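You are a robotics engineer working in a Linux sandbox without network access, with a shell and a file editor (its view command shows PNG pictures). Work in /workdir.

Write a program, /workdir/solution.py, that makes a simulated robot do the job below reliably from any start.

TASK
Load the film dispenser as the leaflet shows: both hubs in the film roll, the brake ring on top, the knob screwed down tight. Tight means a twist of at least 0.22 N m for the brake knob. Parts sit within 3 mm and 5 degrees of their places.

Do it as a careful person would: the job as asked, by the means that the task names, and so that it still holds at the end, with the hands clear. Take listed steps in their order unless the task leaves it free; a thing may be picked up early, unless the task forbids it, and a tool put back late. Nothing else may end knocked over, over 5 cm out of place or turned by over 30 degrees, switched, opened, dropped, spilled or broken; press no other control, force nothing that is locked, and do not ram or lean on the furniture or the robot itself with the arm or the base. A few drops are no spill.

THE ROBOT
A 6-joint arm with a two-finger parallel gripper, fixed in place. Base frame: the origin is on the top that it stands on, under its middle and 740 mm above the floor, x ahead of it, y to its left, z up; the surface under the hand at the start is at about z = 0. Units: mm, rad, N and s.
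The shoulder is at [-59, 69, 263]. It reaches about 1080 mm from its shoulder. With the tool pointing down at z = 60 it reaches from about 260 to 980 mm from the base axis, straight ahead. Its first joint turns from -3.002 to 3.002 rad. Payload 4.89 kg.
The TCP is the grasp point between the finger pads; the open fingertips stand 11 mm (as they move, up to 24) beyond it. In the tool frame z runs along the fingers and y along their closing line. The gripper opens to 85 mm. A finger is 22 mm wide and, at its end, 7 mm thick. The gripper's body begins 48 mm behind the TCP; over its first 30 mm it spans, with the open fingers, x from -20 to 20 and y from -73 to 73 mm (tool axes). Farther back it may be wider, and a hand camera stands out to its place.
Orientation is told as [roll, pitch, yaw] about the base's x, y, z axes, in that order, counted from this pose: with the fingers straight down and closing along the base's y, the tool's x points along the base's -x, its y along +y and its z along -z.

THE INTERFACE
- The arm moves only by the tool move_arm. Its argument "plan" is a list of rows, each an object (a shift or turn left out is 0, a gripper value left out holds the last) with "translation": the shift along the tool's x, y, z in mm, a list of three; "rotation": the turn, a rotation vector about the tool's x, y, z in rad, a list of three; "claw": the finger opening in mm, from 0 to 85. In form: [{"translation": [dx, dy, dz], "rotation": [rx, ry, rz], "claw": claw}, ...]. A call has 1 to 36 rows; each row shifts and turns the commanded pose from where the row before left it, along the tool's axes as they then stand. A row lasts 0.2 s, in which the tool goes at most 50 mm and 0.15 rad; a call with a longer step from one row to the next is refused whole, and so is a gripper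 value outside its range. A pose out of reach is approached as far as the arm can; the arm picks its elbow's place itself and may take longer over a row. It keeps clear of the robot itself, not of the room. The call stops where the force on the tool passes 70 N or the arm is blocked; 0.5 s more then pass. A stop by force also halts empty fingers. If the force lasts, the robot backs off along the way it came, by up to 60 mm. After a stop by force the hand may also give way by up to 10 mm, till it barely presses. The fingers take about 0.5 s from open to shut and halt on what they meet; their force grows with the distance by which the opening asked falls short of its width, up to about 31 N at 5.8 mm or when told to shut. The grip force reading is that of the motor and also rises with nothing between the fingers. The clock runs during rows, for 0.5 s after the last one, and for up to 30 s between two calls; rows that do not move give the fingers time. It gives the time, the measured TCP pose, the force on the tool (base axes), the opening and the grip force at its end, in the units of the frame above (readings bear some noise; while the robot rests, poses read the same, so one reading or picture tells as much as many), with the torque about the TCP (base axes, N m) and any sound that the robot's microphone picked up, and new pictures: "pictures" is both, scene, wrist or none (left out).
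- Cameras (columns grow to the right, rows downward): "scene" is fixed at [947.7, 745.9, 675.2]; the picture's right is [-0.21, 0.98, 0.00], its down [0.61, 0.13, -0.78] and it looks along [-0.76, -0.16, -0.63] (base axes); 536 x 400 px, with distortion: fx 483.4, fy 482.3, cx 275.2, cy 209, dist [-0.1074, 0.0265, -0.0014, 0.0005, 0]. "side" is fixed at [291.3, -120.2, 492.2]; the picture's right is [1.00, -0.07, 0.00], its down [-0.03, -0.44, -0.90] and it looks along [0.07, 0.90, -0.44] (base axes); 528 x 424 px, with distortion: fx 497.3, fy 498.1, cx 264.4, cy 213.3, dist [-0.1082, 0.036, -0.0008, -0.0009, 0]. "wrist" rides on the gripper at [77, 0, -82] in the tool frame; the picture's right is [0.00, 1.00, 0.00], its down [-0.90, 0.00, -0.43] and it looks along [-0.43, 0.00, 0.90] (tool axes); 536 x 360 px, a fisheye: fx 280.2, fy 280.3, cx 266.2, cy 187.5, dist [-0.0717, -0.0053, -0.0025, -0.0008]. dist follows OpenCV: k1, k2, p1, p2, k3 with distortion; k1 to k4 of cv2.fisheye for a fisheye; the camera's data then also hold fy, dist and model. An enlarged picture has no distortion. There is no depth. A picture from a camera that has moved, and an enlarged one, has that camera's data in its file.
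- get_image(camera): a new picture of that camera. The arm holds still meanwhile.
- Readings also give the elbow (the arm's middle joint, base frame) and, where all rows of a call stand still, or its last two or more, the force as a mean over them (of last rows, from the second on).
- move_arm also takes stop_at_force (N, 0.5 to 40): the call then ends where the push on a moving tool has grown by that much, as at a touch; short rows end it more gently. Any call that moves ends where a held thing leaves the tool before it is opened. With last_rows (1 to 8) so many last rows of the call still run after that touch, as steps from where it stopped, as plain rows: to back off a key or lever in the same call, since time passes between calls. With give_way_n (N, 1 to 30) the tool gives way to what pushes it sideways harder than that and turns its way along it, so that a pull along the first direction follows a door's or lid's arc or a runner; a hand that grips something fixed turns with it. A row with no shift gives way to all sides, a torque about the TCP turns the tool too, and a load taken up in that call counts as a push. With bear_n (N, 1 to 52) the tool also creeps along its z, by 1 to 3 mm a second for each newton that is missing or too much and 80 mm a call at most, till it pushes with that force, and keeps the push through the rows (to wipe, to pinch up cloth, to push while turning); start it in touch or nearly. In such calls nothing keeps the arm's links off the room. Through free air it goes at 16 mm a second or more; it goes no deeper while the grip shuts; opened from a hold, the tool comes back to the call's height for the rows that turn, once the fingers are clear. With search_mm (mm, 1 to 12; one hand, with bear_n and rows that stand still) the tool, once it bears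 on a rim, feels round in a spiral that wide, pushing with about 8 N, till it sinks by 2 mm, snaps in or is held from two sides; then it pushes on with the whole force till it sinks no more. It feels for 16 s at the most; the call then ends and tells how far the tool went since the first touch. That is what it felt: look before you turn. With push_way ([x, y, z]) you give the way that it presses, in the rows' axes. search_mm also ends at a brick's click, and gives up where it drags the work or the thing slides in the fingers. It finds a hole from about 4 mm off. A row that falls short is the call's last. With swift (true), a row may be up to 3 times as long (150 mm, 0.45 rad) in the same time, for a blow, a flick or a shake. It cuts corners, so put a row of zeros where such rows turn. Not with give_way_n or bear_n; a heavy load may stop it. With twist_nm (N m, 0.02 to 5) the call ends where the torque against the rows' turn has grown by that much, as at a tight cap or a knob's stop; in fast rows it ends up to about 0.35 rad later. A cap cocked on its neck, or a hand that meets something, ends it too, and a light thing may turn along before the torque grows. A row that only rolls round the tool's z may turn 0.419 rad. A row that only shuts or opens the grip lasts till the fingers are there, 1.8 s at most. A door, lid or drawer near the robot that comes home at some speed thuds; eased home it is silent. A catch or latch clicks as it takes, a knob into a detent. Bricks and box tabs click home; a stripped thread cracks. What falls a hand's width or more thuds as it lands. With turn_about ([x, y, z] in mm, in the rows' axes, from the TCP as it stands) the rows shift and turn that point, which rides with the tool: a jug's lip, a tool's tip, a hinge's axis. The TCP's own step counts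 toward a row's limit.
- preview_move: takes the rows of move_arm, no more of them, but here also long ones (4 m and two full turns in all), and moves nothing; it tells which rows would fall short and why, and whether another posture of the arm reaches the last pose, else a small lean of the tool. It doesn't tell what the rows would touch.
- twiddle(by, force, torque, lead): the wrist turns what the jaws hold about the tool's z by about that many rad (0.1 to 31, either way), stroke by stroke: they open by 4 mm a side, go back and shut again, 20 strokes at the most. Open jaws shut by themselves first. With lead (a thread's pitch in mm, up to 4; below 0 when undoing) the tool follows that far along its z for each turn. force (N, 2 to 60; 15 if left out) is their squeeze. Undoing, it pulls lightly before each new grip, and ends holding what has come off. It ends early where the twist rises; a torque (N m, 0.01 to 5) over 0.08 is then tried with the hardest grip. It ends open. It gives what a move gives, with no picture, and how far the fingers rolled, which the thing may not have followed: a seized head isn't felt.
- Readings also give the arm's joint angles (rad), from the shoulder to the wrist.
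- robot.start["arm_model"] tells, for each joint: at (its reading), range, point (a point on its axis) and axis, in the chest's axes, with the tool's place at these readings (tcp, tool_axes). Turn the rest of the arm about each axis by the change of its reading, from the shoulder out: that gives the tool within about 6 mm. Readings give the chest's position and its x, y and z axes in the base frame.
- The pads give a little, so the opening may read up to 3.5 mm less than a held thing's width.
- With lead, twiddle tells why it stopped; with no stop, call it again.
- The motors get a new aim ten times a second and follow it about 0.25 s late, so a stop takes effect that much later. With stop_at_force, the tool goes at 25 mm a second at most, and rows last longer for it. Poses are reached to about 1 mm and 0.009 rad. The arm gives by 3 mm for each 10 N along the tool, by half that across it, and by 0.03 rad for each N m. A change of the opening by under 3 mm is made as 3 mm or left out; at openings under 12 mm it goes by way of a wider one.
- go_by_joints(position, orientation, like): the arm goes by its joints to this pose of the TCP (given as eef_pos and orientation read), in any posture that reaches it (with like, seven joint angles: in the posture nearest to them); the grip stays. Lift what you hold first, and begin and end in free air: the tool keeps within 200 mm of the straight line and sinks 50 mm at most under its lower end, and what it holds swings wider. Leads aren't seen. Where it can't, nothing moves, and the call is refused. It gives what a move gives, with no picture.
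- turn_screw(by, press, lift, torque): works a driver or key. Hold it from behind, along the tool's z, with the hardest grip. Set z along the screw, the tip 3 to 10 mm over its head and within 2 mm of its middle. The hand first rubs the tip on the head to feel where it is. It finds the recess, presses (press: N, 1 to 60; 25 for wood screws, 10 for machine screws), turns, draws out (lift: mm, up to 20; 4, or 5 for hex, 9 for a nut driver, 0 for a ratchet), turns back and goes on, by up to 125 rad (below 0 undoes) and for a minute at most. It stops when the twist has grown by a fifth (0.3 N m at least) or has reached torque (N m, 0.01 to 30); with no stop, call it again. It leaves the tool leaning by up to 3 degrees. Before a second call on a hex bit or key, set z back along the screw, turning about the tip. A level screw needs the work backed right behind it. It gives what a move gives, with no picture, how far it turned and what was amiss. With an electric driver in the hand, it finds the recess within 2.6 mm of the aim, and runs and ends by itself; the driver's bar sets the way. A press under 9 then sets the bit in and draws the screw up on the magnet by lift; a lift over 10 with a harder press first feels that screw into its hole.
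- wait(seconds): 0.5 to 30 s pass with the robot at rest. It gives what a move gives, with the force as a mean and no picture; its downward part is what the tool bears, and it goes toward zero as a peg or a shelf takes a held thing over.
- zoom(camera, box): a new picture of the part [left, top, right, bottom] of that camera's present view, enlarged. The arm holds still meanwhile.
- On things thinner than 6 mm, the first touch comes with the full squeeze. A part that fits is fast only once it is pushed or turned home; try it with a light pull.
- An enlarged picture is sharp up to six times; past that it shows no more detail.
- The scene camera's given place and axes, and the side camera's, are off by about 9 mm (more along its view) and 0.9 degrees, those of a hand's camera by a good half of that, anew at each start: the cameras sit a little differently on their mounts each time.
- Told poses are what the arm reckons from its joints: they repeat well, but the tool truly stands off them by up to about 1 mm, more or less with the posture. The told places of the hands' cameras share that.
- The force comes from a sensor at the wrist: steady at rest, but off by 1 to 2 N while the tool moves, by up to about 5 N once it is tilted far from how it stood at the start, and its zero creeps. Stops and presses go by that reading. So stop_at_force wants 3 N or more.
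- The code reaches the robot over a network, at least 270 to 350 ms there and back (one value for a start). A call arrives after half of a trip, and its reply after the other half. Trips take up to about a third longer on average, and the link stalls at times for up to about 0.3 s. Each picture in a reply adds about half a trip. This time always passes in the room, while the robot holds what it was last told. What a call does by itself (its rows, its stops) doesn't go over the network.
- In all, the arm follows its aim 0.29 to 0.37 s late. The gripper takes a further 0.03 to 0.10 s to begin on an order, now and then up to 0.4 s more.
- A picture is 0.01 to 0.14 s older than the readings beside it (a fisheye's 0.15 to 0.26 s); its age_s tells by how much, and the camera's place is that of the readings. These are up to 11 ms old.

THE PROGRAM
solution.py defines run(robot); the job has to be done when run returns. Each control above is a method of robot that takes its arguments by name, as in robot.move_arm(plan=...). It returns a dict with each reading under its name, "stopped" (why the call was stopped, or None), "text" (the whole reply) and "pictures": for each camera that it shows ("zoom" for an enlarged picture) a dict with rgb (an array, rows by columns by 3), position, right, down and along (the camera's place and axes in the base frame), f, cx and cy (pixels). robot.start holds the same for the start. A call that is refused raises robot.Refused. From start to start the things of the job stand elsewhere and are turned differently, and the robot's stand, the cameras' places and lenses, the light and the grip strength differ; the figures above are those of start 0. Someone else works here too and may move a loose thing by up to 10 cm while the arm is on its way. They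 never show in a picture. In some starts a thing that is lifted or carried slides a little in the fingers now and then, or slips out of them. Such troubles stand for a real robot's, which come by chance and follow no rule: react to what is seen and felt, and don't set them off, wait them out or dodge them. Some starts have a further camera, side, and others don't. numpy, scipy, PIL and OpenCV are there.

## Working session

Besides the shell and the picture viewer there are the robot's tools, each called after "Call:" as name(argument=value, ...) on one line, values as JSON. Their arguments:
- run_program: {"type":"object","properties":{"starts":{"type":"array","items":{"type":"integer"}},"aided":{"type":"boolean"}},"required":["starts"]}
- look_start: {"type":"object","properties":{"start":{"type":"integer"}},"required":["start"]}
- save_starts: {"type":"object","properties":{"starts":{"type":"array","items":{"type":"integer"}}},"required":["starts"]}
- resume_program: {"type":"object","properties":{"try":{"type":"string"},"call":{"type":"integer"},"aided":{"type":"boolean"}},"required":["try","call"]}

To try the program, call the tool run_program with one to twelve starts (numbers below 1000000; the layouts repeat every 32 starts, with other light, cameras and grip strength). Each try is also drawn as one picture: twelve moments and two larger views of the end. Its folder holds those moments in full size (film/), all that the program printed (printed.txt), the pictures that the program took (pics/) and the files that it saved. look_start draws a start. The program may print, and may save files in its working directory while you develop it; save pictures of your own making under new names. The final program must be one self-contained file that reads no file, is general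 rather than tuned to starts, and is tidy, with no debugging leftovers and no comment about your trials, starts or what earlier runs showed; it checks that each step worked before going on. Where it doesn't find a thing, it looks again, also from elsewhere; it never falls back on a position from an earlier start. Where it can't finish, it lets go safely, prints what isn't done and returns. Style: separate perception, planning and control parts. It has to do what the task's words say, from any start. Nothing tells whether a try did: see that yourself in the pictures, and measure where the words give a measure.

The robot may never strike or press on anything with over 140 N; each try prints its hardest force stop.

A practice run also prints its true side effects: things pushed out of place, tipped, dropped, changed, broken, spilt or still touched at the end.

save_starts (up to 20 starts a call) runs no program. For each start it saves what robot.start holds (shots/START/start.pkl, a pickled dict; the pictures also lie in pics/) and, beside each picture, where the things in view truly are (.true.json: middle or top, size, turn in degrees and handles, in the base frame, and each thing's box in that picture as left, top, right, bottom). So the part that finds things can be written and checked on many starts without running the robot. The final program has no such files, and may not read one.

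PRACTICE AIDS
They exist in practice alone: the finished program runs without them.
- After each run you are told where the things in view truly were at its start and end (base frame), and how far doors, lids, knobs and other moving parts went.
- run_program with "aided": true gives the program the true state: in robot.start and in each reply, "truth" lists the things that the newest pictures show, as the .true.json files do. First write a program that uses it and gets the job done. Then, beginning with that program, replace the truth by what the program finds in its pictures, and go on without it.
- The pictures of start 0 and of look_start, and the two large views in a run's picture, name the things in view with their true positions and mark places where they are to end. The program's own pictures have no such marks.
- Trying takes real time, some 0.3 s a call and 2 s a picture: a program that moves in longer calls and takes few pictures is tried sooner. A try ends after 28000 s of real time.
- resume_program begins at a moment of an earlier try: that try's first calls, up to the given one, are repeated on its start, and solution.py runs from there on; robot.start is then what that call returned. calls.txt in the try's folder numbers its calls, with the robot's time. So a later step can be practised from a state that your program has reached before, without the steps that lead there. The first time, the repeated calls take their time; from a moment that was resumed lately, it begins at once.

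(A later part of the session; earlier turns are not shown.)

Call:
run_program(starts=[101,202,303,404,505,606,707,808,909,114,215,316])

```text
start 101: the program ran to its end; ended at 515 s after 204 calls; force stops 0; side effects: none; picture: runs/025_start101/film.png
truly, at the start (base frame, mm): film dispenser middle [266.0, 734.0, 80.0], turned 156.0 degrees; black hub middle [197.0, 495.0, 16.0], turned -67.0 degrees; stretch film roll middle [403.0, 920.0, 50.0], turned 111.0 degrees; orange hub middle [457.0, 611.0, 17.0], turned -117.0 degrees; brake ring middle [346.0, 447.0, 5.0], turned 11.0 degrees; brake knob middle [349.0, 637.0, 13.0], turned 83.0 degrees; leaflet middle [49.0, 832.0, 133.0], turned 45.0 degrees
truly, at the end (base frame, mm): film dispenser middle [266.0, 734.0, 80.0], turned 156.0 degrees; black hub middle [278.0, 759.0, 30.0], turned -22.0 degrees; stretch film roll middle [278.0, 759.0, 74.0], turned 111.0 degrees; orange hub middle [278.0, 759.0, 119.0], turned 103.0 degrees; brake ring middle [278.0, 759.0, 141.0], turned 22.0 degrees; brake knob middle [277.0, 759.0, 158.0], turned -126.0 degrees; leaflet middle [49.0, 832.0, 133.0], turned 45.0 degrees
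[204] The dispenser is loaded and its knob is tight.
[204] END t 513.6

start 202: the program ran to its end; ended at 748 s after 355 calls; force stops 0; side effects: none; picture: runs/025_start202/film.png
truly, at the start (base frame, mm): film dispenser middle [355.0, 808.0, 80.0], turned -109.0 degrees; black hub middle [460.0, 415.0, 16.0], turned 134.0 degrees; stretch film roll middle [558.0, 857.0, 50.0], turned 167.0 degrees; orange hub middle [592.0, 691.0, 17.0], turned -26.0 degrees; brake ring middle [319.0, 530.0, 5.0], turned -41.0 degrees; brake knob middle [295.0, 630.0, 13.0], turned -20.0 degrees; leaflet middle [180.0, 956.0, 133.0], turned 50.0 degrees
truly, at the end (base frame, mm): film dispenser middle [353.0, 807.0, 80.0], turned -108.0 degrees; black hub middle [326.0, 816.0, 30.0], turned 108.0 degrees; stretch film roll middle [326.0, 816.0, 74.0], turned -155.0 degrees; orange hub middle [326.0, 816.0, 119.0], turned -137.0 degrees; brake ring middle [326.0, 816.0, 141.0], turned -61.0 degrees; brake knob middle [327.0, 816.0, 158.0], turned 141.0 degrees; leaflet middle [180.0, 956.0, 133.0], turned 50.0 degrees
[66] black hub was not where it had been seen.
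[142] orange hub left the fingers.
[165] orange hub left the fingers.
[355] The dispenser is loaded and its knob is tight.
[355] END t 747.1

start 303: the program ran to its end; ended at 498 s after 213 calls; force stops 0; side effects: none; picture: runs/025_start303/film.png
truly, at the start (base frame, mm): film dispenser middle [470.0, -239.0, 80.0], turned -3.0 degrees; black hub middle [397.0, -67.0, 16.0], turned 35.0 degrees; stretch film roll middle [593.0, -365.0, 50.0], turned -114.0 degrees; orange hub middle [693.0, -301.0, 17.0], turned -130.0 degrees; brake ring middle [578.0, -68.0, 5.0], turned 157.0 degrees; brake knob middle [251.0, -233.0, 13.0], turned 97.0 degrees; leaflet middle [773.0, 5.0, 133.0], turned -42.0 degrees
truly, at the end (base frame, mm): film dispenser middle [470.0, -239.0, 80.0], turned -3.0 degrees; black hub middle [469.0, -267.0, 30.0], turned 29.0 degrees; stretch film roll middle [469.0, -267.0, 74.0], turned -133.0 degrees; orange hub middle [468.0, -267.0, 119.0], turned -143.0 degrees; brake ring middle [468.0, -267.0, 141.0], turned 127.0 degrees; brake knob middle [468.0, -267.0, 158.0], turned 102.0 degrees; leaflet middle [773.0, 5.0, 133.0], turned -42.0 degrees
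[90] film roll was not where it had been seen.
[213] The dispenser is loaded and its knob is tight.
[213] END t 496.4

start 404: the program ran to its end; ended at 566 s after 251 calls; force stops 0; side effects: none; picture: runs/025_start404/film.png
truly, at the start (base frame, mm): film dispenser middle [628.0, -157.0, 80.0], turned 64.0 degrees; black hub middle [434.0, -117.0, 16.0], turned -123.0 degrees; stretch film roll middle [594.0, -385.0, 50.0], turned 124.0 degrees; orange hub middle [431.0, -245.0, 17.0], turned -1.0 degrees; brake ring middle [391.0, 39.0, 5.0], turned -176.0 degrees; brake knob middle [304.0, 108.0, 13.0], turned -51.0 degrees
truly, at the end (base frame, mm): film dispenser middle [628.0, -158.0, 80.0], turned 64.0 degrees; black hub middle [652.0, -170.0, 30.0], turned -76.0 degrees; stretch film roll middle [652.0, -171.0, 74.0], turned 139.0 degrees; orange hub middle [653.0, -170.0, 119.0], turned 24.0 degrees; brake ring middle [653.0, -170.0, 141.0], turned 175.0 degrees; brake knob middle [653.0, -170.0, 158.0], turned -16.0 degrees; leaflet middle [658.0, 103.0, 133.0], turned -43.0 degrees
[251] The dispenser is loaded and its knob is tight.
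[251] END t 564.6

start 505: the program ran to its end; ended at 558 s after 246 calls; force stops 0; side effects: none; picture: runs/025_start505/film.png
truly, at the start (base frame, mm): film dispenser middle [65.0, 509.0, 80.0], turned -142.0 degrees; black hub middle [340.0, 429.0, 16.0], turned -150.0 degrees; stretch film roll middle [80.0, 799.0, 50.0], turned -58.0 degrees; orange hub middle [220.0, 597.0, 17.0], turned 91.0 degrees; brake ring middle [217.0, 457.0, 5.0], turned 20.0 degrees; brake knob middle [275.0, 271.0, 13.0], turned -12.0 degrees; leaflet middle [-147.0, 454.0, 133.0], turned 90.0 degrees
truly, at the end (base frame, mm): film dispenser middle [64.0, 509.0, 80.0], turned -141.0 degrees; black hub middle [46.0, 531.0, 30.0], turned 35.0 degrees; stretch film roll middle [47.0, 530.0, 74.0], turned -28.0 degrees; orange hub middle [47.0, 531.0, 119.0], turned 98.0 degrees; brake ring middle [47.0, 531.0, 141.0], turned 56.0 degrees; brake knob middle [47.0, 530.0, 158.0], turned -144.0 degrees; leaflet middle [-147.0, 454.0, 133.0], turned 90.0 degrees
[144] orange hub left the fingers.
[246] The dispenser is loaded and its knob is tight.
[246] END t 556.6

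start 606: the program ran to its end; ended at 485 s after 197 calls; force stops 0; side effects: none; picture: runs/025_start606/film.png
truly, at the start (base frame, mm): film dispenser middle [178.0, -468.0, 80.0], turned -43.0 degrees; black hub middle [192.0, -269.0, 16.0], turned 120.0 degrees; stretch film roll middle [337.0, -642.0, 50.0], turned -20.0 degrees; orange hub middle [196.0, -760.0, 17.0], turned 68.0 degrees; brake ring middle [362.0, -364.0, 5.0], turned 6.0 degrees; brake knob middle [381.0, -482.0, 13.0], turned -11.0 degrees; leaflet middle [576.0, -483.0, 133.0], turned -91.0 degrees
truly, at the end (base frame, mm): film dispenser middle [177.0, -469.0, 80.0], turned -44.0 degrees; black hub middle [158.0, -488.0, 30.0], turned 54.0 degrees; stretch film roll middle [158.0, -489.0, 74.0], turned 44.0 degrees; orange hub middle [158.0, -489.0, 119.0], turned 146.0 degrees; brake ring middle [158.0, -489.0, 141.0], turned 33.0 degrees; brake knob middle [158.0, -488.0, 158.0], turned 13.0 degrees; leaflet middle [576.0, -483.0, 133.0], turned -91.0 degrees
[197] The dispenser is loaded and its knob is tight.
[197] END t 484.0

start 707: the program ran to its end; ended at 514 s after 192 calls; force stops 0; side effects: none; picture: runs/025_start707/film.png
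truly, at the start (base frame, mm): film dispenser middle [939.0, 84.0, 80.0], turned -146.0 degrees; black hub middle [502.0, 184.0, 16.0], turned -27.0 degrees; stretch film roll middle [868.0, 366.0, 50.0], turned -33.0 degrees; orange hub middle [788.0, 154.0, 17.0], turned 138.0 degrees; brake ring middle [638.0, 207.0, 5.0], turned -67.0 degrees; brake knob middle [800.0, 256.0, 13.0], turned 84.0 degrees
truly, at the end (base frame, mm): film dispenser middle [936.0, 86.0, 80.0], turned -146.0 degrees; black hub middle [921.0, 110.0, 30.0], turned -33.0 degrees; stretch film roll middle [921.0, 110.0, 74.0], turned -32.0 degrees; orange hub middle [921.0, 110.0, 119.0], turned -180.0 degrees; brake ring middle [920.0, 110.0, 141.0], turned -26.0 degrees; brake knob middle [921.0, 109.0, 158.0], turned 92.0 degrees
[192] The dispenser is loaded and its knob is tight.
[192] END t 512.2

start 808: the program ran to its end; ended at 1266 s after 583 calls; force stops 0; side effects: none; picture: runs/025_start808/film.png
truly, at the start (base frame, mm): film dispenser middle [244.0, -414.0, 80.0], turned 86.0 degrees; black hub middle [65.0, -314.0, 16.0], turned 92.0 degrees; stretch film roll middle [256.0, -787.0, 50.0], turned -64.0 degrees; orange hub middle [104.0, -535.0, 17.0], turned -108.0 degrees; brake ring middle [334.0, -226.0, 5.0], turned 100.0 degrees; brake knob middle [259.0, -263.0, 13.0], turned 114.0 degrees; leaflet middle [493.0, -314.0, 133.0], turned -95.0 degrees
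truly, at the end (base frame, mm): film dispenser middle [246.0, -413.0, 80.0], turned 87.0 degrees; black hub middle [274.0, -415.0, 30.0], turned 140.0 degrees; stretch film roll middle [274.0, -415.0, 74.0], turned -85.0 degrees; orange hub middle [274.0, -415.0, 119.0], turned -12.0 degrees; brake ring middle [274.0, -415.0, 141.0], turned 86.0 degrees; brake knob middle [273.0, -415.0, 158.0], turned -36.0 degrees; leaflet middle [493.0, -314.0, 133.0], turned -95.0 degrees
[127] orange hub left the fingers.
[191] orange hub left the fingers.
[296] brake knob left the fingers.
[321] brake knob left the fingers.
[354] fingers could not get round the brake knob.
[367] fingers could not get round the brake knob.
[583] The dispenser is loaded and its knob is tight.
[583] END t 1264.7

start 909: the program ran to its end; ended at 472 s after 186 calls; force stops 0; side effects: none; picture: runs/025_start909/film.png
truly, at the start (base frame, mm): film dispenser middle [487.0, 711.0, 80.0], turned 176.0 degrees; black hub middle [279.0, 653.0, 16.0], turned -60.0 degrees; stretch film roll middle [367.0, 822.0, 50.0], turned -119.0 degrees; orange hub middle [615.0, 782.0, 17.0], turned 31.0 degrees; brake ring middle [147.0, 537.0, 5.0], turned -150.0 degrees; brake knob middle [213.0, 505.0, 13.0], turned 8.0 degrees
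truly, at the end (base frame, mm): film dispenser middle [486.0, 711.0, 80.0], turned 176.0 degrees; black hub middle [489.0, 739.0, 30.0], turned 153.0 degrees; stretch film roll middle [489.0, 738.0, 74.0], turned 158.0 degrees; orange hub middle [489.0, 739.0, 119.0], turned 38.0 degrees; brake ring middle [489.0, 739.0, 141.0], turned 124.0 degrees; brake knob middle [488.0, 739.0, 158.0], turned 164.0 degrees; leaflet middle [198.0, 945.0, 133.0], turned 42.0 degrees
[186] The dispenser is loaded and its knob is tight.
[186] END t 470.7

start 114: the program ran to its end; ended at 701 s after 338 calls; force stops 0; side effects: none; picture: runs/025_start114/film.png
truly, at the start (base frame, mm): film dispenser middle [344.0, 826.0, 80.0], turned 41.0 degrees; black hub middle [336.0, 516.0, 16.0], turned -34.0 degrees; stretch film roll middle [445.0, 596.0, 50.0], turned -28.0 degrees; orange hub middle [470.0, 749.0, 17.0], turned 180.0 degrees; brake ring middle [130.0, 585.0, 5.0], turned -58.0 degrees; brake knob middle [282.0, 715.0, 13.0], turned -45.0 degrees
truly, at the end (base frame, mm): film dispenser middle [344.0, 824.0, 80.0], turned 40.0 degrees; black hub middle [362.0, 803.0, 30.0], turned -31.0 degrees; stretch film roll middle [362.0, 804.0, 74.0], turned 114.0 degrees; orange hub middle [362.0, 803.0, 119.0], turned 89.0 degrees; brake ring middle [362.0, 804.0, 141.0], turned -127.0 degrees; brake knob middle [362.0, 803.0, 158.0], turned 122.0 degrees; leaflet middle [89.0, 852.0, 133.0], turned 45.0 degrees
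[80] black hub was not where it had been seen.
[90] black hub left the fingers.
[150] film roll left the fingers.
[311] brake knob needs a new grip for turning.
[338] The dispenser is loaded and its knob is tight.
[338] END t 699.2

start 215: the program ran to its end; ended at 501 s after 206 calls; force stops 0; side effects: none; picture: runs/025_start215/film.png
truly, at the start (base frame, mm): film dispenser middle [70.0, 562.0, 80.0], turned -114.0 degrees; black hub middle [201.0, 396.0, 16.0], turned 177.0 degrees; stretch film roll middle [135.0, 688.0, 50.0], turned 69.0 degrees; orange hub middle [346.0, 534.0, 17.0], turned 131.0 degrees; brake ring middle [209.0, 519.0, 5.0], turned -144.0 degrees; brake knob middle [-119.0, 287.0, 13.0], turned -82.0 degrees; leaflet middle [-69.0, 742.0, 133.0], turned 45.0 degrees
truly, at the end (base frame, mm): film dispenser middle [30.0, 519.0, 80.0], turned -117.0 degrees; black hub middle [6.0, 531.0, 30.0], turned 97.0 degrees; stretch film roll middle [5.0, 531.0, 74.0], turned 41.0 degrees; orange hub middle [5.0, 531.0, 119.0], turned 161.0 degrees; brake ring middle [6.0, 531.0, 141.0], turned -128.0 degrees; brake knob middle [6.0, 531.0, 158.0], turned 62.0 degrees; leaflet middle [-69.0, 742.0, 133.0], turned 45.0 degrees
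[18] looks at the dispenser do not agree.
[206] The dispenser is loaded and its knob is tight.
[206] END t 499.5

start 316: the program ran to its end; ended at 520 s after 219 calls; force stops 0; side effects: none; picture: runs/025_start316/film.png
truly, at the start (base frame, mm): film dispenser middle [291.0, 777.0, 80.0], turned 20.0 degrees; black hub middle [398.0, 598.0, 16.0], turned 140.0 degrees; stretch film roll middle [485.0, 765.0, 50.0], turned -61.0 degrees; orange hub middle [602.0, 825.0, 17.0], turned -76.0 degrees; brake ring middle [273.0, 515.0, 5.0], turned 144.0 degrees; brake knob middle [382.0, 511.0, 13.0], turned 136.0 degrees
truly, at the end (base frame, mm): film dispenser middle [291.0, 774.0, 80.0], turned 20.0 degrees; black hub middle [300.0, 749.0, 30.0], turned 155.0 degrees; stretch film roll middle [300.0, 749.0, 74.0], turned 154.0 degrees; orange hub middle [300.0, 748.0, 119.0], turned -27.0 degrees; brake ring middle [300.0, 748.0, 141.0], turned 153.0 degrees; brake knob middle [300.0, 749.0, 158.0], turned -12.0 degrees; leaflet middle [62.0, 846.0, 133.0], turned 46.0 degrees
[219] The dispenser is loaded and its knob is tight.
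[219] END t 518.6
```

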